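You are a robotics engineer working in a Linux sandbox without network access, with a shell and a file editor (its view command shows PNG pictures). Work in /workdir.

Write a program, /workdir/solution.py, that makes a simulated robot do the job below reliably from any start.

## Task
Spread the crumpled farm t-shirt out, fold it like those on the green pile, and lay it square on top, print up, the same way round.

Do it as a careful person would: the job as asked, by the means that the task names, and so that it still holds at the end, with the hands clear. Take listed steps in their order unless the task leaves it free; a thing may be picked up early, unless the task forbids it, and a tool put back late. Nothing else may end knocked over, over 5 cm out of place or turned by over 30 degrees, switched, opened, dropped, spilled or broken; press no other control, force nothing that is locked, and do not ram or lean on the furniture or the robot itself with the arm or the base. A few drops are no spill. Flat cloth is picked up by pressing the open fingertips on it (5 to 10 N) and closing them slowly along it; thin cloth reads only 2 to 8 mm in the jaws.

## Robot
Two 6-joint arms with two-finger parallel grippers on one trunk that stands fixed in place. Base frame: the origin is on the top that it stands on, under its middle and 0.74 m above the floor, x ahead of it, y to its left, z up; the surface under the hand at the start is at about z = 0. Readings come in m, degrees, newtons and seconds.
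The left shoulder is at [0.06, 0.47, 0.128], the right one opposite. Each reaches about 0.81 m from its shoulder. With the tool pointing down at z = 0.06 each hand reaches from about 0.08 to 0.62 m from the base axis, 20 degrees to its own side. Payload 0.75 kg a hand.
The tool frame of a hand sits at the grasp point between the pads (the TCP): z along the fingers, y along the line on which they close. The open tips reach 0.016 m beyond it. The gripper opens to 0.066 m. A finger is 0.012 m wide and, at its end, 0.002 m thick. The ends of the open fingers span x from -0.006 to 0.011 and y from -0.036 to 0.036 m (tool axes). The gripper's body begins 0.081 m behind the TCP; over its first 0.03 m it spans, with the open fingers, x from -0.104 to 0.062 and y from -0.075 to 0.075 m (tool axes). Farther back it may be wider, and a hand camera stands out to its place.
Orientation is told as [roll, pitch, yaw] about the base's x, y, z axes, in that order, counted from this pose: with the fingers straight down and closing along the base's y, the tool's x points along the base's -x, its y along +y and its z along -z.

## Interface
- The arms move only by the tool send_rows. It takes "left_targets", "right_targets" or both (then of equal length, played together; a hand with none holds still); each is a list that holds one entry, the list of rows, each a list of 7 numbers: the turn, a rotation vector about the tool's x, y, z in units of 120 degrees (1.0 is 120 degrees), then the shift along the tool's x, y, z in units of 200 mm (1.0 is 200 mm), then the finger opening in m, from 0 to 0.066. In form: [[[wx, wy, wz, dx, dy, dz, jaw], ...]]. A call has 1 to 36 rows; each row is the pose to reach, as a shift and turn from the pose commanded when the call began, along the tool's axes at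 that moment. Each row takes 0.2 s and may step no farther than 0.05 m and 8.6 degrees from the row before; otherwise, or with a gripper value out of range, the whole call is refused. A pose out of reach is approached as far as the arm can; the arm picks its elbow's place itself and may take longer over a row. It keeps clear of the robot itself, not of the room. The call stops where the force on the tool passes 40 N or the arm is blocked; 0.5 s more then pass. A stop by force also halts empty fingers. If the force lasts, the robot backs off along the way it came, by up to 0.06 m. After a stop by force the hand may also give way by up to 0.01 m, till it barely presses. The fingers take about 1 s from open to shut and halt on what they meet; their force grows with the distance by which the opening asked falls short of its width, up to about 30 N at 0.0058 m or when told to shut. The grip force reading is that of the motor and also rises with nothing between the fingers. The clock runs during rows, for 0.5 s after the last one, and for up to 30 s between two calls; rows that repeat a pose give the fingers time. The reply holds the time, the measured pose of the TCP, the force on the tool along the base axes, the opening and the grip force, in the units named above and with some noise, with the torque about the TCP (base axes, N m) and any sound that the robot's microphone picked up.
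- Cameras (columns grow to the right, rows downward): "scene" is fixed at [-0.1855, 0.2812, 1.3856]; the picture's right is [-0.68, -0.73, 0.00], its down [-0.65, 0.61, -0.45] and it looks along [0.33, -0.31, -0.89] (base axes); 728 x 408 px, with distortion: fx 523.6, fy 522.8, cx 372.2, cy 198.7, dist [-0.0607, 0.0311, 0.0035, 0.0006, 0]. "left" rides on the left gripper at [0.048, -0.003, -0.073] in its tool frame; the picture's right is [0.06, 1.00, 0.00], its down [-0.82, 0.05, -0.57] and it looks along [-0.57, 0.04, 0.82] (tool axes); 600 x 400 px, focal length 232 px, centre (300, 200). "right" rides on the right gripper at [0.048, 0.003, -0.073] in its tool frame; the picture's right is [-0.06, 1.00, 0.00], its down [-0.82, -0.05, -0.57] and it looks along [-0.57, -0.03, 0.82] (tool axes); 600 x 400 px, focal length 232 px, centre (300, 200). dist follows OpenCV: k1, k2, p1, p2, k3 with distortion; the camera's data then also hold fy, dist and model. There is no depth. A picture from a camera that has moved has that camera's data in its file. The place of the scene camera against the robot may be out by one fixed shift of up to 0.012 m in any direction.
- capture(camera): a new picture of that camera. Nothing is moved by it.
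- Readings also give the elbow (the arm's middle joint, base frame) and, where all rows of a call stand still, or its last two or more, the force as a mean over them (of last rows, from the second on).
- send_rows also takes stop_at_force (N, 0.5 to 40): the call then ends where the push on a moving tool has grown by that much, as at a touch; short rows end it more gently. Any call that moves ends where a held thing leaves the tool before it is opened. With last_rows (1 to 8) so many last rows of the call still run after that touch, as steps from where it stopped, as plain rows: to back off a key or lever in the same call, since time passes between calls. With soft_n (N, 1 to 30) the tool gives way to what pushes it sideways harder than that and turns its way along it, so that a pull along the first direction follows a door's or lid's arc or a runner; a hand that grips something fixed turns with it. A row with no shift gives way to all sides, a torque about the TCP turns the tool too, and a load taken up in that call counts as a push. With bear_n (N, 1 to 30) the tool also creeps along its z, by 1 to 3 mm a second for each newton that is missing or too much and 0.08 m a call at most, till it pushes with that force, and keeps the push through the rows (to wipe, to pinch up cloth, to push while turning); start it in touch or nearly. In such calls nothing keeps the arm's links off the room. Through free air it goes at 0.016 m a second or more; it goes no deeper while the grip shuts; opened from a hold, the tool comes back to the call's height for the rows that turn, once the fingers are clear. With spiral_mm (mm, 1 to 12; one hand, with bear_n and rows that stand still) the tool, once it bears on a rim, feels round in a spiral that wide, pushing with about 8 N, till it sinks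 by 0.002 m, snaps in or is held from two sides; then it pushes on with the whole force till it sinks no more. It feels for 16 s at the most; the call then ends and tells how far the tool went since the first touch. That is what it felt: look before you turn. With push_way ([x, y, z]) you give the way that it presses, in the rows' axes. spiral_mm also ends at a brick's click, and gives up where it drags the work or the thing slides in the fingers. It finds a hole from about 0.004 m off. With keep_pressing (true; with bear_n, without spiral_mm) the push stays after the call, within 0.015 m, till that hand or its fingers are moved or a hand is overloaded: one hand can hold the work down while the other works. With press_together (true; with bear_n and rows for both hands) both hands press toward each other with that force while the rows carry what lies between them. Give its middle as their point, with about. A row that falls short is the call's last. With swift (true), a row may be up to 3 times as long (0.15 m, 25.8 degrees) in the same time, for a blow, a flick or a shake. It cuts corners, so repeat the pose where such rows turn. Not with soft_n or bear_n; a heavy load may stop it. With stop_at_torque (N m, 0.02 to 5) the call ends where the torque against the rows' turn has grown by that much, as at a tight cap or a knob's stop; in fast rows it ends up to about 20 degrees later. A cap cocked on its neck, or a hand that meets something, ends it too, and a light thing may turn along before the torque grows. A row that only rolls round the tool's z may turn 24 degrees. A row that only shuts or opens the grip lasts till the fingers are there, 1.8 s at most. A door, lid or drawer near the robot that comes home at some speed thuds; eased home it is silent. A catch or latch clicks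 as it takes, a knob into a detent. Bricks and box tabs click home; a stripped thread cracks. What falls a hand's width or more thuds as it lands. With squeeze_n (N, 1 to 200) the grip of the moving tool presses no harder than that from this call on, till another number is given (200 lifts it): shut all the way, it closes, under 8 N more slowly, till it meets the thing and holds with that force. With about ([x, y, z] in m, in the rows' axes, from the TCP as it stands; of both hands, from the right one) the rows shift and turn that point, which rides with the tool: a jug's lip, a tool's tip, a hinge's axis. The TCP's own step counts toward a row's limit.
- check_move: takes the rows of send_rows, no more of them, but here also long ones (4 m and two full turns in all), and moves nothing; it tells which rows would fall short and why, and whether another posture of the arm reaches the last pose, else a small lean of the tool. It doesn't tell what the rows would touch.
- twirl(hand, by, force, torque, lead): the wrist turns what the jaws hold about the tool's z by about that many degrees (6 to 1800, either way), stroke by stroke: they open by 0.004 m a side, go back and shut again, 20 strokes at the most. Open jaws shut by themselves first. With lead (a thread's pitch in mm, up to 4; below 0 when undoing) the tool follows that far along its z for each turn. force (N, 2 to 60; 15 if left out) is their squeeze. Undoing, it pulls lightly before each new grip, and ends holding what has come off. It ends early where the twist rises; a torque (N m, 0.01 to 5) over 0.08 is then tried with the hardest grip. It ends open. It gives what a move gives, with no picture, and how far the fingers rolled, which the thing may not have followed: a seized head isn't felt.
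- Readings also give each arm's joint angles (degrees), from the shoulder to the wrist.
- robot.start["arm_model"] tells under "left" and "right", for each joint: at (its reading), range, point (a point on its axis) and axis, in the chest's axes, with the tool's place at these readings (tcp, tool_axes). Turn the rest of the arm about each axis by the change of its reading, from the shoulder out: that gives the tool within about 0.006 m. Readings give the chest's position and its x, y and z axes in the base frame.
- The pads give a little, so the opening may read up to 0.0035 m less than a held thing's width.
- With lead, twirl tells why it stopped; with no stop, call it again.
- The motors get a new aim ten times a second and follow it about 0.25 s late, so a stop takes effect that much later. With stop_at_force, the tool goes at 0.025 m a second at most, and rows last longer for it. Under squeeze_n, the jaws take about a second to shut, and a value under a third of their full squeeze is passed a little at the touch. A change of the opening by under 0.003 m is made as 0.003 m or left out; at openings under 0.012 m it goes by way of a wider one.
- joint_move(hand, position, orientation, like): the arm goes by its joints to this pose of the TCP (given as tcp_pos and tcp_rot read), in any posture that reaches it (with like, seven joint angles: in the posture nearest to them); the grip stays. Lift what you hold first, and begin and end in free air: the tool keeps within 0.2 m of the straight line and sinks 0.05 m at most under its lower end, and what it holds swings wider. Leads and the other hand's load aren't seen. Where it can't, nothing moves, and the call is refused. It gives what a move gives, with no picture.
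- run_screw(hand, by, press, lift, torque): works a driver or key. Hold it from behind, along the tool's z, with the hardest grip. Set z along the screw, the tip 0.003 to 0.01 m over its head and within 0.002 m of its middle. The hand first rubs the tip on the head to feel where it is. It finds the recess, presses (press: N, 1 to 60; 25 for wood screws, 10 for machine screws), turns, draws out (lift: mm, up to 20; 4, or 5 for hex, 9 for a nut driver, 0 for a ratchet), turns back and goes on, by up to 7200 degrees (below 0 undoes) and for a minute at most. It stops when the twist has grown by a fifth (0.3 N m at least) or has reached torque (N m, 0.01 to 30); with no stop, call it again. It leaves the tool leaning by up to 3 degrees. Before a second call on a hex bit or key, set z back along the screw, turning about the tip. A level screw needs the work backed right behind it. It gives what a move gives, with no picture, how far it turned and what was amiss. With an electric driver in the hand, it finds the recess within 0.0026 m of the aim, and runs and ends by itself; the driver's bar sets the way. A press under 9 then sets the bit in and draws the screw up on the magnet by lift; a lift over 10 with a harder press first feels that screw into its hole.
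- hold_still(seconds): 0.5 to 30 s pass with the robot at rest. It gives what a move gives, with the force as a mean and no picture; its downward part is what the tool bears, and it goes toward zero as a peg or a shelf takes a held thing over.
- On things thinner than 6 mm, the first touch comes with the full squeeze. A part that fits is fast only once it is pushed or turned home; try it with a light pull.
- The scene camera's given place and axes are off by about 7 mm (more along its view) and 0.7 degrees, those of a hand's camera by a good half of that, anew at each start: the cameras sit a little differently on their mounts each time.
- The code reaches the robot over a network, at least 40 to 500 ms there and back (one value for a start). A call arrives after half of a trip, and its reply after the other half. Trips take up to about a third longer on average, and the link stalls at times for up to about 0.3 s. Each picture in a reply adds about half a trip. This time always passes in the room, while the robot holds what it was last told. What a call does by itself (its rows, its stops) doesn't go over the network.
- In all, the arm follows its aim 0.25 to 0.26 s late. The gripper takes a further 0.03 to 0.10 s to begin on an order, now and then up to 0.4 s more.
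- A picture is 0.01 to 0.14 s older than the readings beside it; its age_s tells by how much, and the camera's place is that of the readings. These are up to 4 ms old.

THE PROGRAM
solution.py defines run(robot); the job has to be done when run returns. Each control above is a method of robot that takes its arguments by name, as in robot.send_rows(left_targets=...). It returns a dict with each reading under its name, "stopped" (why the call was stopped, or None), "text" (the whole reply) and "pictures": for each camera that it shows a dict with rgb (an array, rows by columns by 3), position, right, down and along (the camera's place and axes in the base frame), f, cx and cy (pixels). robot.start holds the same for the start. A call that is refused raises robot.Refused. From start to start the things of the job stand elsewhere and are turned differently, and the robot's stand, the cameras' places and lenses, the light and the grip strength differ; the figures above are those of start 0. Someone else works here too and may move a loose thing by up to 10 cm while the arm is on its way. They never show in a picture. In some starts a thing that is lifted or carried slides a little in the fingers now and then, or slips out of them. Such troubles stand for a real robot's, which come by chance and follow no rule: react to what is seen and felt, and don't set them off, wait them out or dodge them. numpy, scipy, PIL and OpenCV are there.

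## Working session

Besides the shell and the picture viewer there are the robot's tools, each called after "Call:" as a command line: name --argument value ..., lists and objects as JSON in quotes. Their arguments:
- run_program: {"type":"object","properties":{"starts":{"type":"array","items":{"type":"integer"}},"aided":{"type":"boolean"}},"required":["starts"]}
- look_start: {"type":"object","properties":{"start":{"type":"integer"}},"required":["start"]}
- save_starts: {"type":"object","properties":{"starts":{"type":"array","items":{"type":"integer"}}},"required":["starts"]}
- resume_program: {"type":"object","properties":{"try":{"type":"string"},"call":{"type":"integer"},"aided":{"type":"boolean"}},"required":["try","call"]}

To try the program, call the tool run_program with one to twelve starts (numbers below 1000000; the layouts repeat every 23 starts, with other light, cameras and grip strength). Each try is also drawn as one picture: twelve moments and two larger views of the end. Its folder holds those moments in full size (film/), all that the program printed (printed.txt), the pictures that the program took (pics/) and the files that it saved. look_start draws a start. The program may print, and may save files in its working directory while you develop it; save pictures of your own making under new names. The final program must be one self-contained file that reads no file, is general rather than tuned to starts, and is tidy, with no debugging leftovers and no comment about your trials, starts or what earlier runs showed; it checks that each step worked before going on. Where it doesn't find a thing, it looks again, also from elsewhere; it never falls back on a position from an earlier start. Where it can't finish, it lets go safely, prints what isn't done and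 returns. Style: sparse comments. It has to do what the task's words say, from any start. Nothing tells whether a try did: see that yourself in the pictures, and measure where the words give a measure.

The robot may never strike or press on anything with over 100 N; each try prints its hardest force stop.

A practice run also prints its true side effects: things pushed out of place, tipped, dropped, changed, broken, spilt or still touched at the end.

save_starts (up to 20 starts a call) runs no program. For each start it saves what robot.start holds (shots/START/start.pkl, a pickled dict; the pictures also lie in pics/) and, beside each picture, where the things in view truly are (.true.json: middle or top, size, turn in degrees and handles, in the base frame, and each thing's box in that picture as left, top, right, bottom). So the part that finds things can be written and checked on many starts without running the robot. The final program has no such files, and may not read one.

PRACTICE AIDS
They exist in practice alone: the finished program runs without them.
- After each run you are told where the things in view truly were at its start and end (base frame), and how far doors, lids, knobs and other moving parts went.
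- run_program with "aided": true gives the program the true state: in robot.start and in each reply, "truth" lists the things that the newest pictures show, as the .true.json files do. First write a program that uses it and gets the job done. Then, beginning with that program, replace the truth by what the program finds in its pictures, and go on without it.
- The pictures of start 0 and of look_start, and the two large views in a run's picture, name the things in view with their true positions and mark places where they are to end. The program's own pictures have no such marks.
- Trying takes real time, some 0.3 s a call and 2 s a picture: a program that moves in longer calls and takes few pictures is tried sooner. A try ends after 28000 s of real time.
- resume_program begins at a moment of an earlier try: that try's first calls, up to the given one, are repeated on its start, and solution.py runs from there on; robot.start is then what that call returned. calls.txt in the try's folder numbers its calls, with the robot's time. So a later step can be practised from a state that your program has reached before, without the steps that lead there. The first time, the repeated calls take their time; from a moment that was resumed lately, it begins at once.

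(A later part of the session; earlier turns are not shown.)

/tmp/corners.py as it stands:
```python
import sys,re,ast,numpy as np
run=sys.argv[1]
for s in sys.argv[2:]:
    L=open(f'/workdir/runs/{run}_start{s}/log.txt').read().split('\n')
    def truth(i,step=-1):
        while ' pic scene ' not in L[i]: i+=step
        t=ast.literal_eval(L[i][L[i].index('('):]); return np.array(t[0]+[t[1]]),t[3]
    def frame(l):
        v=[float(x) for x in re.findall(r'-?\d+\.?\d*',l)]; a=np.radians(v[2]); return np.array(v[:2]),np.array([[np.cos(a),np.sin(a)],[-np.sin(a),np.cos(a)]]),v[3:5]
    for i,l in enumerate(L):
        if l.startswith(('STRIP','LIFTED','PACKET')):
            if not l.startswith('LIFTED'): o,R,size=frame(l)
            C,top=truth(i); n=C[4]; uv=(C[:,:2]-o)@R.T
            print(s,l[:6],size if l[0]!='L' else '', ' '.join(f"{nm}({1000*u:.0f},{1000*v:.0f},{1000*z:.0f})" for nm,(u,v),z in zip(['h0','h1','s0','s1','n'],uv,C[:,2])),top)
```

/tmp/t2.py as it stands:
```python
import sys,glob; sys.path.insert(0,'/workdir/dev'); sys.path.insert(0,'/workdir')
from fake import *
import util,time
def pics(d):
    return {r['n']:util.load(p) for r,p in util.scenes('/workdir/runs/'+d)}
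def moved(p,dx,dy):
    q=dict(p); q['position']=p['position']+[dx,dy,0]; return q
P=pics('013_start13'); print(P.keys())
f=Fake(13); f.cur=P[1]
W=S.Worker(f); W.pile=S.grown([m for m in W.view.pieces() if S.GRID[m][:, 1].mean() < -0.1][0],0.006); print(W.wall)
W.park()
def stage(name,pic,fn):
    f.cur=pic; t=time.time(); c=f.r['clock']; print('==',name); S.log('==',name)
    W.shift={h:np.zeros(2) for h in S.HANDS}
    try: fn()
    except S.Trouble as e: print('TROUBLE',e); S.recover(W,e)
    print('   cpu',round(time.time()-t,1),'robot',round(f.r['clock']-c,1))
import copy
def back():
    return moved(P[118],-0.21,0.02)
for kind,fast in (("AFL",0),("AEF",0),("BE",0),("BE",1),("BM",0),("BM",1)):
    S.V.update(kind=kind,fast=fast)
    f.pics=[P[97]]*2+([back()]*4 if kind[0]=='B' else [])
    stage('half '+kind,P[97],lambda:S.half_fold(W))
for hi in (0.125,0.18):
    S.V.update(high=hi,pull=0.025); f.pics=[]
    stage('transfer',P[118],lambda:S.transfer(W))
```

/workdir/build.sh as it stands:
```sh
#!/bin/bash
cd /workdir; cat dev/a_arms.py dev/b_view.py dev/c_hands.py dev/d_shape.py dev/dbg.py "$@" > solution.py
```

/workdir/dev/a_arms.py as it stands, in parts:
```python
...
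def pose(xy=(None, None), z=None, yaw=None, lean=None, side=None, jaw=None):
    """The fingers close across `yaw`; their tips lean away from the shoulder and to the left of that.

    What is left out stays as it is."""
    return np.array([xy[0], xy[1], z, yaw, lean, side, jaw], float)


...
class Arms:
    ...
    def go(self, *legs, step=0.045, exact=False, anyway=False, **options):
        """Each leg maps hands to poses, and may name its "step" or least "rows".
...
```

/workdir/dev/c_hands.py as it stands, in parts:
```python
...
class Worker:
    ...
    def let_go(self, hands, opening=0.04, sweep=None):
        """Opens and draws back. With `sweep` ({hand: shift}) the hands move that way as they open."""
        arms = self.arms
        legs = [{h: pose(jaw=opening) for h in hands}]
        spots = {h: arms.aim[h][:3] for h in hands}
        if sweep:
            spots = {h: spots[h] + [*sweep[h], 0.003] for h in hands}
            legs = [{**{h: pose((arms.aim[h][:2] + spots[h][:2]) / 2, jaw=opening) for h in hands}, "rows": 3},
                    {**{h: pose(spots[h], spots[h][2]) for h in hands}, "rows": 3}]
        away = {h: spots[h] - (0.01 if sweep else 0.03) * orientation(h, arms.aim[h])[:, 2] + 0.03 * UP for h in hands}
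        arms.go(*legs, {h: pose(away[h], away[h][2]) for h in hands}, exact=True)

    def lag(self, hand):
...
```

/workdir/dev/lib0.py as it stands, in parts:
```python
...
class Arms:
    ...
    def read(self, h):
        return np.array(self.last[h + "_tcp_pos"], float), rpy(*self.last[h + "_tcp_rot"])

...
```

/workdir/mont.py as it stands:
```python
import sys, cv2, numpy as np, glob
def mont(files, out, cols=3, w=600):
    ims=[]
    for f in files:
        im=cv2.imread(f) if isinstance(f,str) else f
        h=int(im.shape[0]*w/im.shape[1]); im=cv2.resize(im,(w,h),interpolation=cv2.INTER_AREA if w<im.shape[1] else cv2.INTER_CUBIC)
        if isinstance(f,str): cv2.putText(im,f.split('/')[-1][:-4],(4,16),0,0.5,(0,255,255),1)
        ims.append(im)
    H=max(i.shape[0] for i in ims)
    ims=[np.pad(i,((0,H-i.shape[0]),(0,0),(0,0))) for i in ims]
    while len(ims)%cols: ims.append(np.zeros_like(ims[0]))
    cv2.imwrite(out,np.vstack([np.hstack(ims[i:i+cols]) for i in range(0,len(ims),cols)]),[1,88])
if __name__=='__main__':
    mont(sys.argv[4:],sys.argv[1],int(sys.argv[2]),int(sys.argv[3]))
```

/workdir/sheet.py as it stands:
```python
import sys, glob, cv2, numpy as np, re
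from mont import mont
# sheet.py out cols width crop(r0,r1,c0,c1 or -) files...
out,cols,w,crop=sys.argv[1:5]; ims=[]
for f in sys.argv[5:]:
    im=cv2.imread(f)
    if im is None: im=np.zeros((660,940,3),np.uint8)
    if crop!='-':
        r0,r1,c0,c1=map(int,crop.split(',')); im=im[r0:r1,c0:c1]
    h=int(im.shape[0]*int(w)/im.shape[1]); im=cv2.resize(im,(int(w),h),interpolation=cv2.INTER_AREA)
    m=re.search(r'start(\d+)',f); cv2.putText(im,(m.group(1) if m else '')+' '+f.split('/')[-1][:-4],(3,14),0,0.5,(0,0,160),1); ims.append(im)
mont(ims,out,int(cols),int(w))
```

```bash
cd /workdir && python3 - <<'EOF'
c=open('dev/c_hands.py').read()
c=c.replace('''        arms.go(*legs, {h: pose(away[h], away[h][2]) for h in hands}, exact=True)
''','''        arms.go(*legs, exact=True)
        arms.go({h: pose(away[h], away[h][2]) for h in hands}, anyway=True)
''')
open('dev/c_hands.py','w').write(c)
EOF
./build.sh dev/e9.py && python3 /tmp/t2.py | grep -v cpu
```

```text
dict_keys([1, 2, 11, 29, 47, 61, 62, 68, 71, 79, 85, 88, 96, 97, 112, 115, 118, 119, 132, 134, 136, 138])
0.606
== half AFL
t 23.2 rows 15 tight (0.005, 'left', 9, [0.14, 0.24, 0.03, -186.72, 3.57, -1.8, 0.0])
== half AEF
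t 61.6 rows 6 tight (-0.007, 'left', 5, [0.53, 0.18, 0.05, 83.28, 12.7, -18.01, 0.0])
t 62.8 rows 2 tight (0.005, 'left', 0, [0.53, 0.18, 0.06, 83.28, 18.1, -13.96, 0.0])
== half BE
== half BE
== half BM
== half BM
== transfer
== transfer
```

Call:
run_program --starts '[0,1,2,3,4,5,6,9,10,13,15,17]' --aided true

```text
start 0: the program ran to its end; ended at 301 s after 156 calls; force stops 0; side effects: none; picture: runs/014_start0/film.png
truly, at the start (base frame, m): green farm t-shirt middle [0.224, 0.186, 0.036], its own corners (two of the hem, then the upper outer ends) [[0.203, 0.164, 0.002], [0.225, 0.214, 0.002], [0.215, 0.273, 0.001], [0.266, 0.142, 0.001]], the middle of its top edge [0.216, 0.228, 0.056], 17% lying open; castings tin middle [0.552, -0.46, 0.37], turned -82.0 degrees; castings tin middle [0.544, -0.388, 0.37], turned -83.0 degrees; castings tin middle [0.551, -0.316, 0.37], turned -94.0 degrees; castings tin middle [0.545, -0.244, 0.37], turned -99.0 degrees; worm tea bottle middle [0.548, 0.14, 0.395], turned -90.0 degrees; castings tin middle [0.551, -0.172, 0.37], turned -91.0 degrees; folded green t-shirt middle [0.153, -0.233, 0.031], turned -89.0 degrees; folded green t-shirt middle [0.151, -0.23, 0.01], turned -91.0 degrees; worm tea bottle middle [0.549, 0.08, 0.395], turned -99.0 degrees
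truly, at the end (base frame, m): green farm t-shirt middle [0.145, -0.223, 0.052], its own corners (two of the hem, then the upper outer ends) [[0.151, -0.189, 0.062], [0.107, -0.265, 0.052], [0.215, -0.335, 0.002], [0.2, -0.186, 0.075]], the middle of its top edge [0.259, -0.172, 0.05], 34% lying open; castings tin middle [0.552, -0.46, 0.37], turned -82.0 degrees; castings tin middle [0.544, -0.388, 0.37], turned -83.0 degrees; folded green t-shirt middle [0.153, -0.233, 0.031], turned -89.0 degrees; castings tin middle [0.551, -0.316, 0.37], turned -94.0 degrees; folded green t-shirt middle [0.151, -0.23, 0.01], turned -91.0 degrees; castings tin middle [0.545, -0.244, 0.37], turned -99.0 degrees; castings tin middle [0.551, -0.172, 0.37], turned -91.0 degrees

start 1: the program ran to its end; ended at 263 s after 137 calls; force stops 0; side effects: none; picture: runs/014_start1/film.png
truly, at the start (base frame, m): green farm t-shirt middle [0.152, 0.222, 0.036], its own corners (two of the hem, then the upper outer ends) [[0.139, 0.194, 0.002], [0.144, 0.249, 0.002], [0.115, 0.302, 0.001], [0.206, 0.195, 0.001]], the middle of its top edge [0.131, 0.26, 0.056], 17% lying open; castings tin middle [0.552, -0.46, 0.37], turned -82.0 degrees; castings tin middle [0.544, -0.388, 0.37], turned -83.0 degrees; castings tin middle [0.551, -0.316, 0.37], turned -94.0 degrees; castings tin middle [0.545, -0.244, 0.37], turned -99.0 degrees; castings tin middle [0.551, -0.172, 0.37], turned -91.0 degrees; worm tea bottle middle [0.547, 0.02, 0.395], turned -95.0 degrees; folded green t-shirt middle [0.153, -0.233, 0.031], turned -89.0 degrees; folded green t-shirt middle [0.151, -0.23, 0.01], turned -91.0 degrees; worm tea bottle middle [0.55, -0.04, 0.395],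 turned -84.0 degrees; worm tea bottle middle [0.546, -0.1, 0.395], turned -82.0 degrees
truly, at the end (base frame, m): green farm t-shirt middle [0.131, -0.244, 0.054], its own corners (two of the hem, then the upper outer ends) [[0.241, -0.141, 0.045], [0.218, -0.343, 0.038], [0.172, -0.264, 0.047], [0.135, -0.205, 0.051]], the middle of its top edge [0.242, -0.217, 0.046], 28% lying open; castings tin middle [0.552, -0.46, 0.37], turned -82.0 degrees; castings tin middle [0.544, -0.388, 0.37], turned -83.0 degrees; folded green t-shirt middle [0.153, -0.232, 0.031], turned -89.0 degrees; folded green t-shirt middle [0.151, -0.23, 0.01], turned -91.0 degrees; castings tin middle [0.551, -0.316, 0.37], turned -94.0 degrees; castings tin middle [0.545, -0.244, 0.37], turned -99.0 degrees; castings tin middle [0.551, -0.172, 0.37], turned -91.0 degrees

start 2: the program ran to its end; ended at 320 s after 163 calls; force stops 0; side effects: none; picture: runs/014_start2/film.png
truly, at the start (base frame, m): green farm t-shirt middle [0.21, 0.228, 0.036], its own corners (two of the hem, then the upper outer ends) [[0.186, 0.21, 0.002], [0.216, 0.257, 0.002], [0.215, 0.317, 0.001], [0.245, 0.179, 0.001]], the middle of its top edge [0.209, 0.272, 0.056], 17% lying open; castings tin middle [0.594, -0.388, 0.37], turned -83.0 degrees; folded green t-shirt middle [0.203, -0.233, 0.031], turned -89.0 degrees; folded green t-shirt middle [0.201, -0.23, 0.01], turned -91.0 degrees; worm tea bottle middle [0.598, 0.14, 0.395], turned -90.0 degrees
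truly, at the end (base frame, m): green farm t-shirt middle [0.543, 0.12, 0.019], its own corners (two of the hem, then the upper outer ends) [[0.469, 0.28, 0.01], [0.512, 0.133, 0.008], [0.564, 0.129, 0.043], [0.585, 0.134, 0.005]], the middle of its top edge [0.628, 0.073, 0.028], 25% lying open; folded green t-shirt middle [0.203, -0.233, 0.031], turned -89.0 degrees; folded green t-shirt middle [0.201, -0.23, 0.01], turned -91.0 degrees; castings tin middle [0.594, -0.388, 0.37], turned -83.0 degrees

start 3: the program ran to its end; ended at 364 s after 173 calls; force stops 0; side effects: none; picture: runs/014_start3/film.png
truly, at the start (base frame, m): green farm t-shirt middle [0.229, 0.204, 0.036], its own corners (two of the hem, then the upper outer ends) [[0.208, 0.182, 0.002], [0.231, 0.232, 0.002], [0.22, 0.291, 0.001], [0.271, 0.16, 0.001]], the middle of its top edge [0.221, 0.246, 0.056], 17% lying open; worm tea bottle middle [0.548, 0.14, 0.395], turned -90.0 degrees; castings tin middle [0.545, -0.244, 0.37], turned -99.0 degrees; worm tea bottle middle [0.549, 0.08, 0.395], turned -99.0 degrees; castings tin middle [0.551, -0.172, 0.37], turned -91.0 degrees; folded green t-shirt middle [0.153, -0.233, 0.031], turned -89.0 degrees; folded green t-shirt middle [0.151, -0.23, 0.01], turned -91.0 degrees; worm tea bottle middle [0.547, 0.02, 0.395], turned -95.0 degrees
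truly, at the end (base frame, m): green farm t-shirt middle [0.148, -0.252, 0.057], its own corners (two of the hem, then the upper outer ends) [[0.223, -0.354, 0.019], [0.232, -0.248, 0.06], [0.173, -0.192, 0.053], [0.147, -0.288, 0.06]], the middle of its top edge [0.253, -0.244, 0.056], 29% lying open; folded green t-shirt middle [0.149, -0.232, 0.031], turned -90.0 degrees; folded green t-shirt middle [0.151, -0.23, 0.01], turned -92.0 degrees; castings tin middle [0.545, -0.244, 0.37], turned -99.0 degrees; castings tin middle [0.551, -0.172, 0.37], turned -91.0 degrees

start 4: the program ran to its end; ended at 286 s after 146 calls; force stops 0; side effects: none; picture: runs/014_start4/film.png
truly, at the start (base frame, m): green farm t-shirt middle [0.274, 0.243, 0.036], its own corners (two of the hem, then the upper outer ends) [[0.255, 0.22, 0.002], [0.273, 0.272, 0.002], [0.257, 0.33, 0.001], [0.32, 0.204, 0.001]], the middle of its top edge [0.262, 0.285, 0.056], 18% lying open; castings tin middle [0.602, -0.46, 0.37], turned -82.0 degrees; castings tin middle [0.594, -0.388, 0.37], turned -83.0 degrees; castings tin middle [0.601, -0.316, 0.37], turned -94.0 degrees; castings tin middle [0.595, -0.244, 0.37], turned -99.0 degrees; folded green t-shirt middle [0.203, -0.233, 0.031], turned -89.0 degrees; folded green t-shirt middle [0.201, -0.23, 0.01], turned -91.0 degrees; castings tin middle [0.601, -0.172, 0.37], turned -91.0 degrees; worm tea bottle middle [0.597, 0.02, 0.395], turned -95.0 degrees
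truly, at the end (base frame, m): green farm t-shirt middle [0.2, -0.244, 0.059], its own corners (two of the hem, then the upper outer ends) [[0.232, -0.25, 0.059], [0.245, -0.258, 0.045], [0.275, -0.245, 0.056], [0.245, -0.29, 0.059]], the middle of its top edge [0.325, -0.257, 0.041], 24% lying open; folded green t-shirt middle [0.203, -0.231, 0.031], turned -89.0 degrees; folded green t-shirt middle [0.201, -0.229, 0.01], turned -92.0 degrees; castings tin middle [0.594, -0.388, 0.37], turned -83.0 degrees; castings tin middle [0.602, -0.46, 0.37], turned -82.0 degrees; castings tin middle [0.601, -0.316, 0.37], turned -94.0 degrees; castings tin middle [0.595, -0.244, 0.37], turned -99.0 degrees; castings tin middle [0.601, -0.172, 0.37], turned -91.0 degrees

start 5: the program ran to its end; ended at 297 s after 144 calls; force stops 0; side effects: none; picture: runs/014_start5/film.png
truly, at the start (base frame, m): green farm t-shirt middle [0.151, 0.211, 0.036], its own corners (two of the hem, then the upper outer ends) [[0.136, 0.185, 0.002], [0.146, 0.239, 0.002], [0.122, 0.294, 0.001], [0.203, 0.179, 0.001]], the middle of its top edge [0.133, 0.25, 0.056], 17% lying open; castings tin middle [0.552, -0.46, 0.37], turned -82.0 degrees; castings tin middle [0.544, -0.388, 0.37], turned -83.0 degrees; castings tin middle [0.551, -0.316, 0.37], turned -94.0 degrees; worm tea bottle middle [0.548, 0.14, 0.395], turned -90.0 degrees; castings tin middle [0.545, -0.244, 0.37], turned -99.0 degrees; worm tea bottle middle [0.549, 0.08, 0.395], turned -99.0 degrees; castings tin middle [0.551, -0.172, 0.37], turned -91.0 degrees; folded green t-shirt middle [0.153, -0.233, 0.031], turned -89.0 degrees; folded green t-shirt middle [0.151, -0.23, 0.01],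 turned -91.0 degrees; worm tea bottle middle [0.547, 0.02, 0.395], turned -95.0 degrees; worm tea bottle middle [0.546, -0.1, 0.395], turned -82.0 degrees
truly, at the end (base frame, m): green farm t-shirt middle [0.118, -0.238, 0.053], its own corners (two of the hem, then the upper outer ends) [[0.204, -0.222, 0.054], [0.183, -0.301, 0.058], [0.175, -0.312, 0.061], [0.161, -0.2, 0.053]], the middle of its top edge [0.237, -0.233, 0.043], 33% lying open; castings tin middle [0.552, -0.46, 0.37], turned -82.0 degrees; castings tin middle [0.544, -0.388, 0.37], turned -83.0 degrees; folded green t-shirt middle [0.153, -0.233, 0.031], turned -89.0 degrees; folded green t-shirt middle [0.151, -0.23, 0.01], turned -91.0 degrees; castings tin middle [0.551, -0.316, 0.37], turned -94.0 degrees; castings tin middle [0.545, -0.244, 0.37], turned -99.0 degrees; castings tin middle [0.551, -0.172, 0.37], turned -91.0 degrees

start 6: the program ran to its end; ended at 260 s after 137 calls; force stops 0; side effects: none; picture: runs/014_start6/film.png
truly, at the start (base frame, m): green farm t-shirt middle [0.189, 0.205, 0.036], its own corners (two of the hem, then the upper outer ends) [[0.182, 0.176, 0.002], [0.177, 0.231, 0.002], [0.138, 0.277, 0.001], [0.248, 0.189, 0.001]], the middle of its top edge [0.161, 0.238, 0.056], 17% lying open; castings tin middle [0.552, -0.46, 0.37], turned -82.0 degrees; castings tin middle [0.544, -0.388, 0.37], turned -83.0 degrees; castings tin middle [0.551, -0.316, 0.37], turned -94.0 degrees; worm tea bottle middle [0.548, 0.14, 0.395], turned -90.0 degrees; castings tin middle [0.545, -0.244, 0.37], turned -99.0 degrees; worm tea bottle middle [0.549, 0.08, 0.395], turned -99.0 degrees; castings tin middle [0.551, -0.172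, 0.37], turned -91.0 degrees; folded green t-shirt middle [0.153, -0.233, 0.031], turned -89.0 degrees; worm tea bottle middle [0.547, 0.02, 0.395], turned -95.0 degrees; folded green t-shirt middle [0.151, -0.23, 0.01], turned -91.0 degrees; worm tea bottle middle [0.546, -0.1, 0.395], turned -82.0 degrees
truly, at the end (base frame, m): green farm t-shirt middle [0.16, -0.272, 0.053], its own corners (two of the hem, then the upper outer ends) [[0.291, -0.238, 0.041], [0.223, -0.329, 0.053], [0.14, -0.349, 0.01], [0.186, -0.171, 0.045]], the middle of its top edge [0.257, -0.281, 0.069], 28% lying open; castings tin middle [0.544, -0.388, 0.37], turned -83.0 degrees; castings tin middle [0.552, -0.46, 0.37], turned -82.0 degrees; folded green t-shirt middle [0.152, -0.232, 0.031], turned -90.0 degrees; castings tin middle [0.551, -0.316, 0.37], turned -94.0 degrees; folded green t-shirt middle [0.151, -0.23, 0.01], turned -92.0 degrees; castings tin middle [0.545, -0.244, 0.37], turned -99.0 degrees; castings tin middle [0.551, -0.172, 0.37], turned -91.0 degrees

start 9: the program ran to its end; ended at 257 s after 127 calls; force stops 0; side effects: none; picture: runs/014_start9/film.png
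truly, at the start (base frame, m): green farm t-shirt middle [0.2, 0.182, 0.036], its own corners (two of the hem, then the upper outer ends) [[0.184, 0.157, 0.002], [0.196, 0.211, 0.002], [0.173, 0.266, 0.001], [0.251, 0.149, 0.001]], the middle of its top edge [0.183, 0.223, 0.056], 18% lying open; castings tin middle [0.552, -0.46, 0.37], turned -82.0 degrees; castings tin middle [0.544, -0.388, 0.37], turned -83.0 degrees; castings tin middle [0.551, -0.316, 0.37], turned -94.0 degrees; castings tin middle [0.545, -0.244, 0.37], turned -99.0 degrees; worm tea bottle middle [0.548, 0.14, 0.395], turned -90.0 degrees; castings tin middle [0.551, -0.172, 0.37], turned -91.0 degrees; worm tea bottle middle [0.549, 0.08, 0.395], turned -99.0 degrees; folded green t-shirt middle [0.153, -0.233, 0.031], turned -89.0 degrees; folded green t-shirt middle [0.151, -0.23, 0.01], turned -91.0 degrees; worm tea bottle middle [0.546, -0.1, 0.395], turned -82.0 degrees
truly, at the end (base frame, m): green farm t-shirt middle [0.245, 0.146, 0.017], its own corners (two of the hem, then the upper outer ends) [[0.123, 0.15, 0.018], [0.318, 0.112, 0.02], [0.165, 0.166, 0.014], [0.183, 0.117, 0.017]], the middle of its top edge [0.116, 0.129, 0.002], 27% lying open; castings tin middle [0.552, -0.46, 0.37], turned -82.0 degrees; castings tin middle [0.544, -0.388, 0.37], turned -83.0 degrees; folded green t-shirt middle [0.153, -0.233, 0.031], turned -89.0 degrees; castings tin middle [0.551, -0.316, 0.37], turned -94.0 degrees; folded green t-shirt middle [0.151, -0.23, 0.01], turned -91.0 degrees; castings tin middle [0.545, -0.244, 0.37], turned -99.0 degrees; castings tin middle [0.551, -0.172, 0.37], turned -91.0 degrees

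start 10: the program ran to its end; ended at 256 s after 135 calls; force stops 0; side effects: farm tee is still touched; picture: runs/014_start10/film.png
truly, at the start (base frame, m): green farm t-shirt middle [0.157, 0.212, 0.036], its own corners (two of the hem, then the upper outer ends) [[0.151, 0.182, 0.002], [0.143, 0.237, 0.002], [0.102, 0.28, 0.001], [0.216, 0.199, 0.001]], the middle of its top edge [0.127, 0.243, 0.056], 17% lying open; castings tin middle [0.552, -0.46, 0.37], turned -82.0 degrees; castings tin middle [0.544, -0.388, 0.37], turned -83.0 degrees; castings tin middle [0.551, -0.316, 0.37], turned -94.0 degrees; castings tin middle [0.545, -0.244, 0.37], turned -99.0 degrees; castings tin middle [0.551, -0.172, 0.37], turned -91.0 degrees; folded green t-shirt middle [0.153, -0.233, 0.031], turned -89.0 degrees; folded green t-shirt middle [0.151, -0.23, 0.01], turned -91.0 degrees; worm tea bottle middle [0.548, 0.14, 0.395], turned -90.0 degrees
truly, at the end (base frame, m): green farm t-shirt middle [0.14, -0.269, 0.047], its own corners (two of the hem, then the upper outer ends) [[0.213, -0.23, 0.049], [0.21, -0.33, 0.046], [0.206, -0.305, 0.048], [0.195, -0.161, 0.043]], the middle of its top edge [0.229, -0.258, 0.058], 30% lying open; castings tin middle [0.552, -0.46, 0.37], turned -82.0 degrees; castings tin middle [0.544, -0.388, 0.37], turned -83.0 degrees; folded green t-shirt middle [0.152, -0.231, 0.031], turned -90.0 degrees; castings tin middle [0.551, -0.316, 0.37], turned -94.0 degrees; folded green t-shirt middle [0.151, -0.229, 0.01], turned -92.0 degrees; castings tin middle [0.545, -0.244, 0.37], turned -99.0 degrees; castings tin middle [0.551, -0.172, 0.37], turned -91.0 degrees

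start 13: the program ran to its end; ended at 342 s after 165 calls; force stops 0; side effects: none; picture: runs/014_start13/film.png
truly, at the start (base frame, m): green farm t-shirt middle [0.206, 0.208, 0.036], its own corners (two of the hem, then the upper outer ends) [[0.192, 0.181, 0.002], [0.199, 0.236, 0.002], [0.172, 0.29, 0.001], [0.259, 0.179, 0.001]], the middle of its top edge [0.186, 0.247, 0.056], 17% lying open; castings tin middle [0.552, -0.46, 0.37], turned -82.0 degrees; castings tin middle [0.544, -0.388, 0.37], turned -83.0 degrees; castings tin middle [0.551, -0.316, 0.37], turned -94.0 degrees; castings tin middle [0.545, -0.244, 0.37], turned -99.0 degrees; castings tin middle [0.551, -0.172, 0.37], turned -91.0 degrees; folded green t-shirt middle [0.153, -0.233, 0.031], turned -89.0 degrees; folded green t-shirt middle [0.151, -0.23, 0.01], turned -91.0 degrees; worm tea bottle middle [0.55, -0.04, 0.395], turned -84.0 degrees; worm tea bottle middle [0.546, -0.1, 0.395], turned -82.0 degrees
truly, at the end (base frame, m): green farm t-shirt middle [0.12, -0.239, 0.056], its own corners (two of the hem, then the upper outer ends) [[0.157, -0.357, 0.002], [0.198, -0.174, 0.048], [0.116, -0.224, 0.051], [0.133, -0.274, 0.048]], the middle of its top edge [0.225, -0.238, 0.046], 29% lying open; folded green t-shirt middle [0.153, -0.233, 0.031], turned -89.0 degrees; castings tin middle [0.552, -0.46, 0.37], turned -82.0 degrees; castings tin middle [0.544, -0.388, 0.37], turned -83.0 degrees; folded green t-shirt middle [0.151, -0.23, 0.01], turned -91.0 degrees; castings tin middle [0.551, -0.316, 0.37], turned -94.0 degrees; castings tin middle [0.545, -0.244, 0.37], turned -99.0 degrees; castings tin middle [0.551, -0.172, 0.37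], turned -91.0 degrees

start 15: the program ran to its end; ended at 295 s after 156 calls; force stops 0; side effects: none; picture: runs/014_start15/film.png
truly, at the start (base frame, m): green farm t-shirt middle [0.135, 0.247, 0.036], its own corners (two of the hem, then the upper outer ends) [[0.122, 0.219, 0.002], [0.127, 0.274, 0.002], [0.099, 0.327, 0.001], [0.189, 0.219, 0.001]], the middle of its top edge [0.114, 0.285, 0.056], 17% lying open; castings tin middle [0.552, -0.46, 0.37], turned -82.0 degrees; castings tin middle [0.544, -0.388, 0.37], turned -83.0 degrees; castings tin middle [0.551, -0.316, 0.37], turned -94.0 degrees; castings tin middle [0.545, -0.244, 0.37], turned -99.0 degrees; worm tea bottle middle [0.548, 0.14, 0.395], turned -90.0 degrees; castings tin middle [0.551, -0.172, 0.37], turned -91.0 degrees; folded green t-shirt middle [0.153, -0.233, 0.031], turned -89.0 degrees; worm tea bottle middle [0.549, 0.08, 0.395], turned -99.0 degrees; folded green t-shirt middle [0.151, -0.23, 0.01], turned -91.0 degrees; worm tea bottle middle [0.546, -0.1, 0.395], turned -82.0 degrees
truly, at the end (base frame, m): green farm t-shirt middle [0.146, -0.231, 0.054], its own corners (two of the hem, then the upper outer ends) [[0.185, -0.198, 0.05], [0.221, -0.294, 0.056], [0.213, -0.218, 0.053], [0.219, -0.222, 0.048]], the middle of its top edge [0.269, -0.245, 0.041], 31% lying open; castings tin middle [0.544, -0.388, 0.37], turned -83.0 degrees; castings tin middle [0.552, -0.46, 0.37], turned -82.0 degrees; folded green t-shirt middle [0.153, -0.233, 0.031], turned -89.0 degrees; castings tin middle [0.551, -0.316, 0.37], turned -94.0 degrees; folded green t-shirt middle [0.151, -0.23, 0.01], turned -91.0 degrees; castings tin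 middle [0.545, -0.244, 0.37], turned -99.0 degrees; castings tin middle [0.551, -0.172, 0.37], turned -91.0 degrees

start 17: the program ran to its end; ended at 349 s after 153 calls; force stops 0; side effects: none; picture: runs/014_start17/film.png
truly, at the start (base frame, m): green farm t-shirt middle [0.225, 0.185, 0.036], its own corners (two of the hem, then the upper outer ends) [[0.211, 0.158, 0.002], [0.218, 0.213, 0.002], [0.19, 0.266, 0.001], [0.279, 0.157, 0.001]], the middle of its top edge [0.204, 0.224, 0.056], 18% lying open; worm tea bottle middle [0.548, 0.14, 0.395], turned -90.0 degrees; worm tea bottle middle [0.549, 0.08, 0.395], turned -99.0 degrees; folded green t-shirt middle [0.153, -0.233, 0.031], turned -89.0 degrees; folded green t-shirt middle [0.151, -0.23, 0.01], turned -91.0 degrees; worm tea bottle middle [0.547, 0.02, 0.395], turned -95.0 degrees; worm tea bottle middle [0.546, -0.1, 0.395], turned -82.0 degrees
truly, at the end (base frame, m): green farm t-shirt middle [0.143, -0.25, 0.043], its own corners (two of the hem, then the upper outer ends) [[0.241, -0.259, 0.049], [0.202, -0.364, 0.011], [0.187, -0.338, 0.033], [0.129, -0.131, 0.002]], the middle of its top edge [0.251, -0.22, 0.052], 34% lying open; folded green t-shirt middle [0.153, -0.233, 0.031], turned -89.0 degrees; folded green t-shirt middle [0.151, -0.23, 0.01], turned -91.0 degrees
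```

```bash
cd /workdir; F=""; for s in 0 5 17 1 6 3 13 10 2 9 4 15; do d=runs/014_start$s; f=$(ls $d/s*_strip.jpg 2>/dev/null| tail -1); F="$F ${f:-none}"; done; for s in 0 5 17 1 6 3 13 10 2 9 4 15; do d=runs/014_start$s; f=$(ls $d/s*_packet.jpg 2>/dev/null| tail -1); F="$F ${f:-none}"; done; python3 sheet.py v/a.jpg 6 310 40,640,260,640 $F; for s in 0 5 17 1 6 3 13 10 2 9 4 15; do echo == $s; grep -E "^(variant|state|trouble|STRIP|BACK|PACKET)|FLIGHT|still|MISSED" runs/014_start$s/log.txt | cut -c1-170; done
```

```text
== 0
variant 0 {'kind': 'AFL', 'fast': False, 'high': 0.125, 'pull': 0.025}
state 0.13 199 0.0 None 0
state 0.64 212 0.92 [ True False  True  True] 0
state 0.64 163 0.89 [ True  True  True  True] 0
   MISSED
state 0.8 189 0.91 [False False  True  True] 0
STRIP [0.34  0.115] -6.3 [0.37  0.156] -0.185 0.189
   FLIGHT 2.0 gap 0.138 [array([ 0.014, -0.001,  0.008]), array([0.003, 0.001, 0.005])]
PACKET [0.464 0.091] -7.1 [0.181 0.218] -0.093 0.093
== 5
variant 5 {'kind': 'AFL', 'fast': False, 'high': 0.18, 'pull': 0.025}
state 0.1 191 0.0 None 0
state 0.63 217 0.91 [ True False  True  True] 0
state 0.62 182 0.95 [ True  True  True  True] 0
state 0.93 176 0.95 [ True  True  True False] 0
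STRIP [0.306 0.128] -3.0 [0.414 0.183] -0.208 0.208
   FLIGHT 1.9 gap 0.154 [array([ 0.003, -0.004,  0.002]), array([0.003, 0.009, 0.008])]
PACKET [0.439 0.127] -9.0 [0.216 0.195] -0.112 0.111
== 17
variant 11 {'kind': 'AFL', 'fast': False, 'high': 0.18, 'pull': 0.045}
state 0.11 162 0.0 None 0
state 0.57 222 0.91 [ True False  True  True] 0
state 0.61 211 0.95 [ True  True  True  True] 0
state 0.87 181 0.93 [ True  True  True False] 0
   MISSED
STRIP [0.282 0.141] 4.5 [0.418 0.187] -0.211 0.209
   FLIGHT 2.5 gap 0.159 [array([0.004, 0.001, 0.001]), array([-0.   ,  0.001,  0.003])]
PACKET [0.402 0.155] -2.1 [0.208 0.225] -0.106 0.11
== 1
variant 1 {'kind': 'AEF', 'fast': False, 'high': 0.15, 'pull': 0.025}
state 0.15 246 0.0 None 0
state 0.57 217 0.9 [ True False  True  True] 0
state 0.61 156 0.93 [ True  True  True  True] 0
state 0.93 177 0.94 [ True  True  True  True] 0
STRIP [0.309 0.16 ] -3.5 [0.41  0.164] -0.207 0.209
   FLIGHT 2.0 gap 0.118 [array([0.006, 0.011, 0.002]), array([-0.004,  0.   ,  0.003])]
PACKET [0.435 0.158] -11.9 [0.199 0.202] -0.105 0.103
== 6
variant 6 {'kind': 'AEF', 'fast': False, 'high': 0.125, 'pull': 0.045}
state 0.16 97 0.0 None 0
state 0.51 208 0.89 [ True False  True  True] 0
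state 0.59 161 0.93 [ True  True  True  True] 0
state 0.9 179 0.91 [ True  True  True  True] 0
STRIP [0.297 0.158] -2.0 [0.408 0.158] -0.207 0.204
   FLIGHT 2.0 gap 0.118 [array([0.001, 0.004, 0.   ]), array([0.004, 0.004, 0.009])]
PACKET [0.437 0.17 ] -5.4 [0.203 0.184] -0.103 0.103
== 3
variant 3 {'kind': 'AT', 'fast': False, 'high': 0.125, 'pull': 0.025}
state 0.11 180 0.0 None 0
state 0.57 224 0.91 [ True False  True  True] 0
state 0.61 221 0.94 [ True False  True  True] 53
state 0.6 208 0.92 [ True  True  True  True] 0
state 0.93 178 0.95 [ True  True  True  True] 185
STRIP [0.286 0.156] 4.3 [0.394 0.151] -0.199 0.199
   FLIGHT 6.8 gap 0.151 [array([0.01 , 0.   , 0.002]), array([0.006, 0.001, 0.012])]
PACKET [0.403 0.184] -0.9 [0.189 0.209] -0.096 0.104
== 13
variant 9 {'kind': 'AT', 'fast': False, 'high': 0.125, 'pull': 0.045}
state 0.04 246 0.0 None 0
state 0.42 157 0.75 [False  True False  True] 0
state 0.56 148 0.94 [False  True  True  True] 157
state 0.61 172 0.93 [ True  True  True  True] 0
state 0.94 182 0.95 [ True  True  True  True] 188
STRIP [0.321 0.139] 5.7 [0.407 0.151] -0.205 0.206
   FLIGHT 6.3 gap 0.13 [array([ 0.012, -0.002,  0.004]), array([0.007, 0.005, 0.01 ])]
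PACKET [0.455 0.148] 5.9 [0.204 0.201] -0.104 0.103
== 10
variant 8 {'kind': 'ALS', 'fast': False, 'high': 0.18, 'pull': 0.045}
state 0.11 175 0.0 None 0
state 0.49 157 0.89 [ True False  True  True] 0
state 0.61 153 0.93 [ True  True  True  True] 0
state 0.89 176 0.92 [ True  True False  True] 0
STRIP [0.29 0.18] -3.7 [0.405 0.177] -0.205 0.204
   FLIGHT 4.2 gap 0.18 [array([0.008, 0.001, 0.002]), array([0.002, 0.001, 0.009])]
PACKET [0.41  0.191] -7.2 [0.2   0.229] -0.102 0.099
== 2
variant 2 {'kind': 'BE', 'fast': False, 'high': 0.18, 'pull': 0.025}
state 0.08 200 0.0 None 0
state 0.59 214 0.94 [ True False  True  True] 0
state 0.6 177 0.92 [ True  True  True  True] 0
state 0.86 184 0.93 [ True  True  True  True] 0
STRIP [0.378 0.122] 6.4 [0.378 0.173] -0.19 0.191
   FLIGHT 3.2 gap 0 [array([-0.003, -0.001,  0.005])]
BACK [0.301 0.126] -0.7 [0.22  0.192] -0.117 0.111
   MISSED
   FLIGHT 4.5 gap 0.118 [array([0.002, 0.002, 0.003]), array([ 0.005, -0.003,  0.007])]
PACKET [0.537 0.145] 3.0 [0.157 0.254] -0.085 0.08
   MISSED
   MISSED
trouble the fingers did not catch the cloth
   MISSED
   MISSED
trouble the fingers did not catch the cloth
== 9
variant 7 {'kind': 'BE', 'fast': True, 'high': 0.15, 'pull': 0.045}
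state 0.16 261 0.0 None 0
state 0.76 216 0.96 [ True False  True  True] 0
state 0.63 149 0.94 [ True  True  True  True] 0
state 0.88 181 0.95 [False False  True  True] 0
STRIP [0.294 0.15 ] 1.9 [0.393 0.164] -0.197 0.194
   FLIGHT 3.7 gap 0 [array([-0.003, -0.006,  0.006])]
BACK [0.231 0.146] 0.5 [0.267 0.162] -0.134 0.126
trouble the right arm has no room
== 4
variant 4 {'kind': 'BM', 'fast': False, 'high': 0.15, 'pull': 0.025}
state 0.15 193 0.0 None 0
state 0.64 216 0.95 [ True False  True  True] 0
state 0.61 207 0.93 [ True  True  True  True] 0
state 0.96 178 0.96 [ True  True  True  True] 0
STRIP [0.347 0.166] -1.6 [0.398 0.159] -0.2 0.213
   FLIGHT 3.3 gap 0 [array([-0.005,  0.   ,  0.005])]
BACK [0.263 0.168] -0.7 [0.235 0.164] -0.119 0.118
   FLIGHT 3.7 gap 0 [array([ 0.005, -0.002,  0.005])]
PACKET [0.487 0.17 ] -1.6 [0.189 0.162] -0.095 0.108
== 15
variant 10 {'kind': 'BM', 'fast': True, 'high': 0.15, 'pull': 0.045}
state 0.11 159 0.0 None 0
state 0.52 158 0.84 [ True False  True  True] 0
state 0.63 207 0.97 [ True  True  True  True] 0
state 0.95 180 0.96 [ True  True False  True] 0
STRIP [0.314 0.146] 1.2 [0.412 0.172] -0.208 0.215
   FLIGHT 3.1 gap 0 [array([-0.001, -0.002,  0.005])]
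BACK [0.224 0.143] 4.5 [0.235 0.17 ] -0.12 0.119
   FLIGHT 1.8 gap 0 [array([ 0.001, -0.009, -0.001])]
PACKET [0.466 0.155] 1.7 [0.198 0.182] -0.1 0.101[ WARN:0@0.087] global loadsave.cpp:275 findDecoder imread_('none'): can't open/read file: check file path/integrity
```

View /workdir/v/a.jpg

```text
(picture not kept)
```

```bash
cd /workdir && F=""; for n in slid short done; do for s in 5 17 1 6 15 4; do d=runs/014_start$s; f=$(ls $d/s*_$n.jpg 2>/dev/null| tail -1); F="$F ${f:-none}"; done; done; python3 sheet.py v/a.jpg 6 310 100,660,640,940 $F; python3 /tmp/corners.py 014 5 17 1 6 10 3 13; for s in 5 17 1 6 15 4; do echo == $s; grep -E "^(PILE|trouble)|SEEN" runs/014_start$s/log.txt | cut -c1-170; done
```

```text
5 STRIP  [0.414, 0.183] h0(202,57,33) h1(188,-8,21) s0(-119,8,19) s1(-135,-18,37) n(-216,9,2) 0.038
5 PACKET [0.216, 0.195] h0(62,46,22) h1(54,-23,17) s0(51,-28,20) s1(8,47,13) n(104,19,2) 0.046
17 STRIP  [0.418, 0.187] h0(225,25,19) h1(195,-68,28) s0(-139,-34,22) s1(-94,-9,31) n(-201,14,2) 0.036
17 PACKET [0.208, 0.225] h0(102,33,10) h1(77,-81,10) s0(47,-49,18) s1(51,59,10) n(125,29,2) 0.041
1 STRIP  [0.41, 0.164] h0(208,53,9) h1(173,-45,20) s0(-152,2,23) s1(-98,5,30) n(-213,-5,2) 0.041
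1 PACKET [0.199, 0.202] h0(92,78,4) h1(55,-51,8) s0(5,-9,14) s1(-20,36,10) n(96,4,2) 0.054
6 STRIP  [0.408, 0.158] h0(205,70,28) h1(174,-6,14) s0(-135,9,19) s1(-68,-22,34) n(-208,-0,2) 0.041
6 PACKET [0.203, 0.184] h0(79,73,5) h1(49,-21,11) s0(-13,-90,9) s1(-65,96,1) n(104,-7,2) 0.047
10 STRIP  [0.405, 0.177] h0(184,68,12) h1(191,-36,18) s0(-133,53,17) s1(-39,45,40) n(-198,-4,2) 0.04
10 PACKET [0.2, 0.229] h0(62,52,8) h1(79,-41,13) s0(59,-13,11) s1(2,114,8) n(102,-12,2) 0.047
3 STRIP  [0.394, 0.151] h0(199,-86,11) h1(209,-3,24) s0(-123,-6,24) s1(-121,67,8) n(-174,-7,7) 0.04
3 PACKET [0.189, 0.209] h0(104,-99,15) h1(104,-12,17) s0(50,49,12) s1(13,-43,18) n(124,-20,2) 0.053
13 STRIP  [0.407, 0.151] h0(147,-77,19) h1(170,48,12) s0(-144,-53,16) s1(-162,8,13) n(-209,1,2) 0.048
13 PACKET [0.204, 0.201] h0(33,-112,9) h1(45,56,5) s0(-38,4,11) s1(-27,-37,12) n(69,-5,4) 0.054
== 5
PILE [ 0.146 -0.236] -0.3 [0.216 0.18 ]
   SEEN slid [-0.013 -0.001] [array([-0.001, -0.01 ,  0.011]), array([-0.001,  0.002,  0.004])]
   SEEN short [0. 0.] [array([-0.004, -0.006,  0.006]), array([-0.002,  0.001,  0.004])]
   SEEN there [-0.02  -0.004] [array([-0.007, -0.008,  0.009]), array([-0.002,  0.001,  0.006])]
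   SEEN done [-0.018 -0.003] [array([ 0.002, -0.   ,  0.008]), array([0.006, 0.   , 0.007])]
== 17
PILE [ 0.137 -0.222] 0.9 [0.212 0.179]
   SEEN slid [-0.007  0.01 ] [array([-0.005, -0.008,  0.011]), array([-0.002, -0.002,  0.004])]
   SEEN short [0. 0.] [array([-0.007, -0.002,  0.006]), array([-0.004, -0.   ,  0.001])]
   SEEN there [-0.002 -0.011] [array([-0.008, -0.002,  0.006]), array([-0.005,  0.   ,  0.004])]
   SEEN done [-0.005 -0.014] [array([0.001, 0.002, 0.006]), array([ 0.003, -0.001,  0.006])]
== 1
PILE [ 0.153 -0.238] 0.9 [0.217 0.181]
   SEEN slid [-0.002 -0.012] [array([0.001, 0.005, 0.012]), array([-0.004, -0.002,  0.004])]
   SEEN short [0. 0.] [array([-0.005,  0.008,  0.023]), array([-0.004, -0.002,  0.003])]
   SEEN there [0. 0.] [array([-0.006,  0.01 ,  0.008]), array([-0.003, -0.003,  0.003])]
   SEEN done [-0.006 -0.007] [array([0.004, 0.012, 0.007]), array([ 0.005, -0.002,  0.007])]
== 6
PILE [ 0.146 -0.234] 0.2 [0.217 0.179]
   SEEN slid [-0.002  0.   ] [array([-0.003, -0.009,  0.011]), array([-0.006, -0.001,  0.006])]
   SEEN short [0. 0.] [array([-0.005, -0.005,  0.01 ]), array([-0.007, -0.001,  0.002])]
   SEEN there [0. 0.] [array([-0.008, -0.006,  0.007]), array([-0.01 , -0.001,  0.005])]
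   SEEN done [-0.007 -0.022] [array([0.004, 0.   , 0.007]), array([ 0.001, -0.001,  0.007])]
== 15
PILE [ 0.15  -0.239] 0.1 [0.217 0.18 ]
   SEEN slid [ 0.008 -0.016] [array([-0.006, -0.005,  0.013]), array([-0.007,  0.005,  0.01 ])]
   SEEN short [0. 0.] [array([-0.005, -0.002,  0.009]), array([-0.012,  0.007,  0.008])]
   SEEN there [0.007 0.002] [array([-0.01 , -0.002,  0.008]), array([-0.014,  0.007,  0.008])]
   SEEN done [ 0.005 -0.014] [array([ 0.002, -0.002,  0.008]), array([-0.003,  0.002,  0.008])]
== 4
PILE [ 0.199 -0.222] 0.6 [0.214 0.18 ]
   SEEN slid [-0.006 -0.011] [array([ 0.001, -0.006,  0.014]), array([-0.004,  0.002,  0.009])]
   SEEN short [0. 0.] [array([-0.004, -0.002,  0.024]), array([-0.005,  0.005,  0.007])]
   SEEN there [ 0.002 -0.006] [array([-0.012, -0.001,  0.011]), array([-0.01 ,  0.004,  0.006])]
   SEEN done [ 0.    -0.008] [array([0.005, 0.001, 0.007]), array([0.001, 0.002, 0.011])]
```

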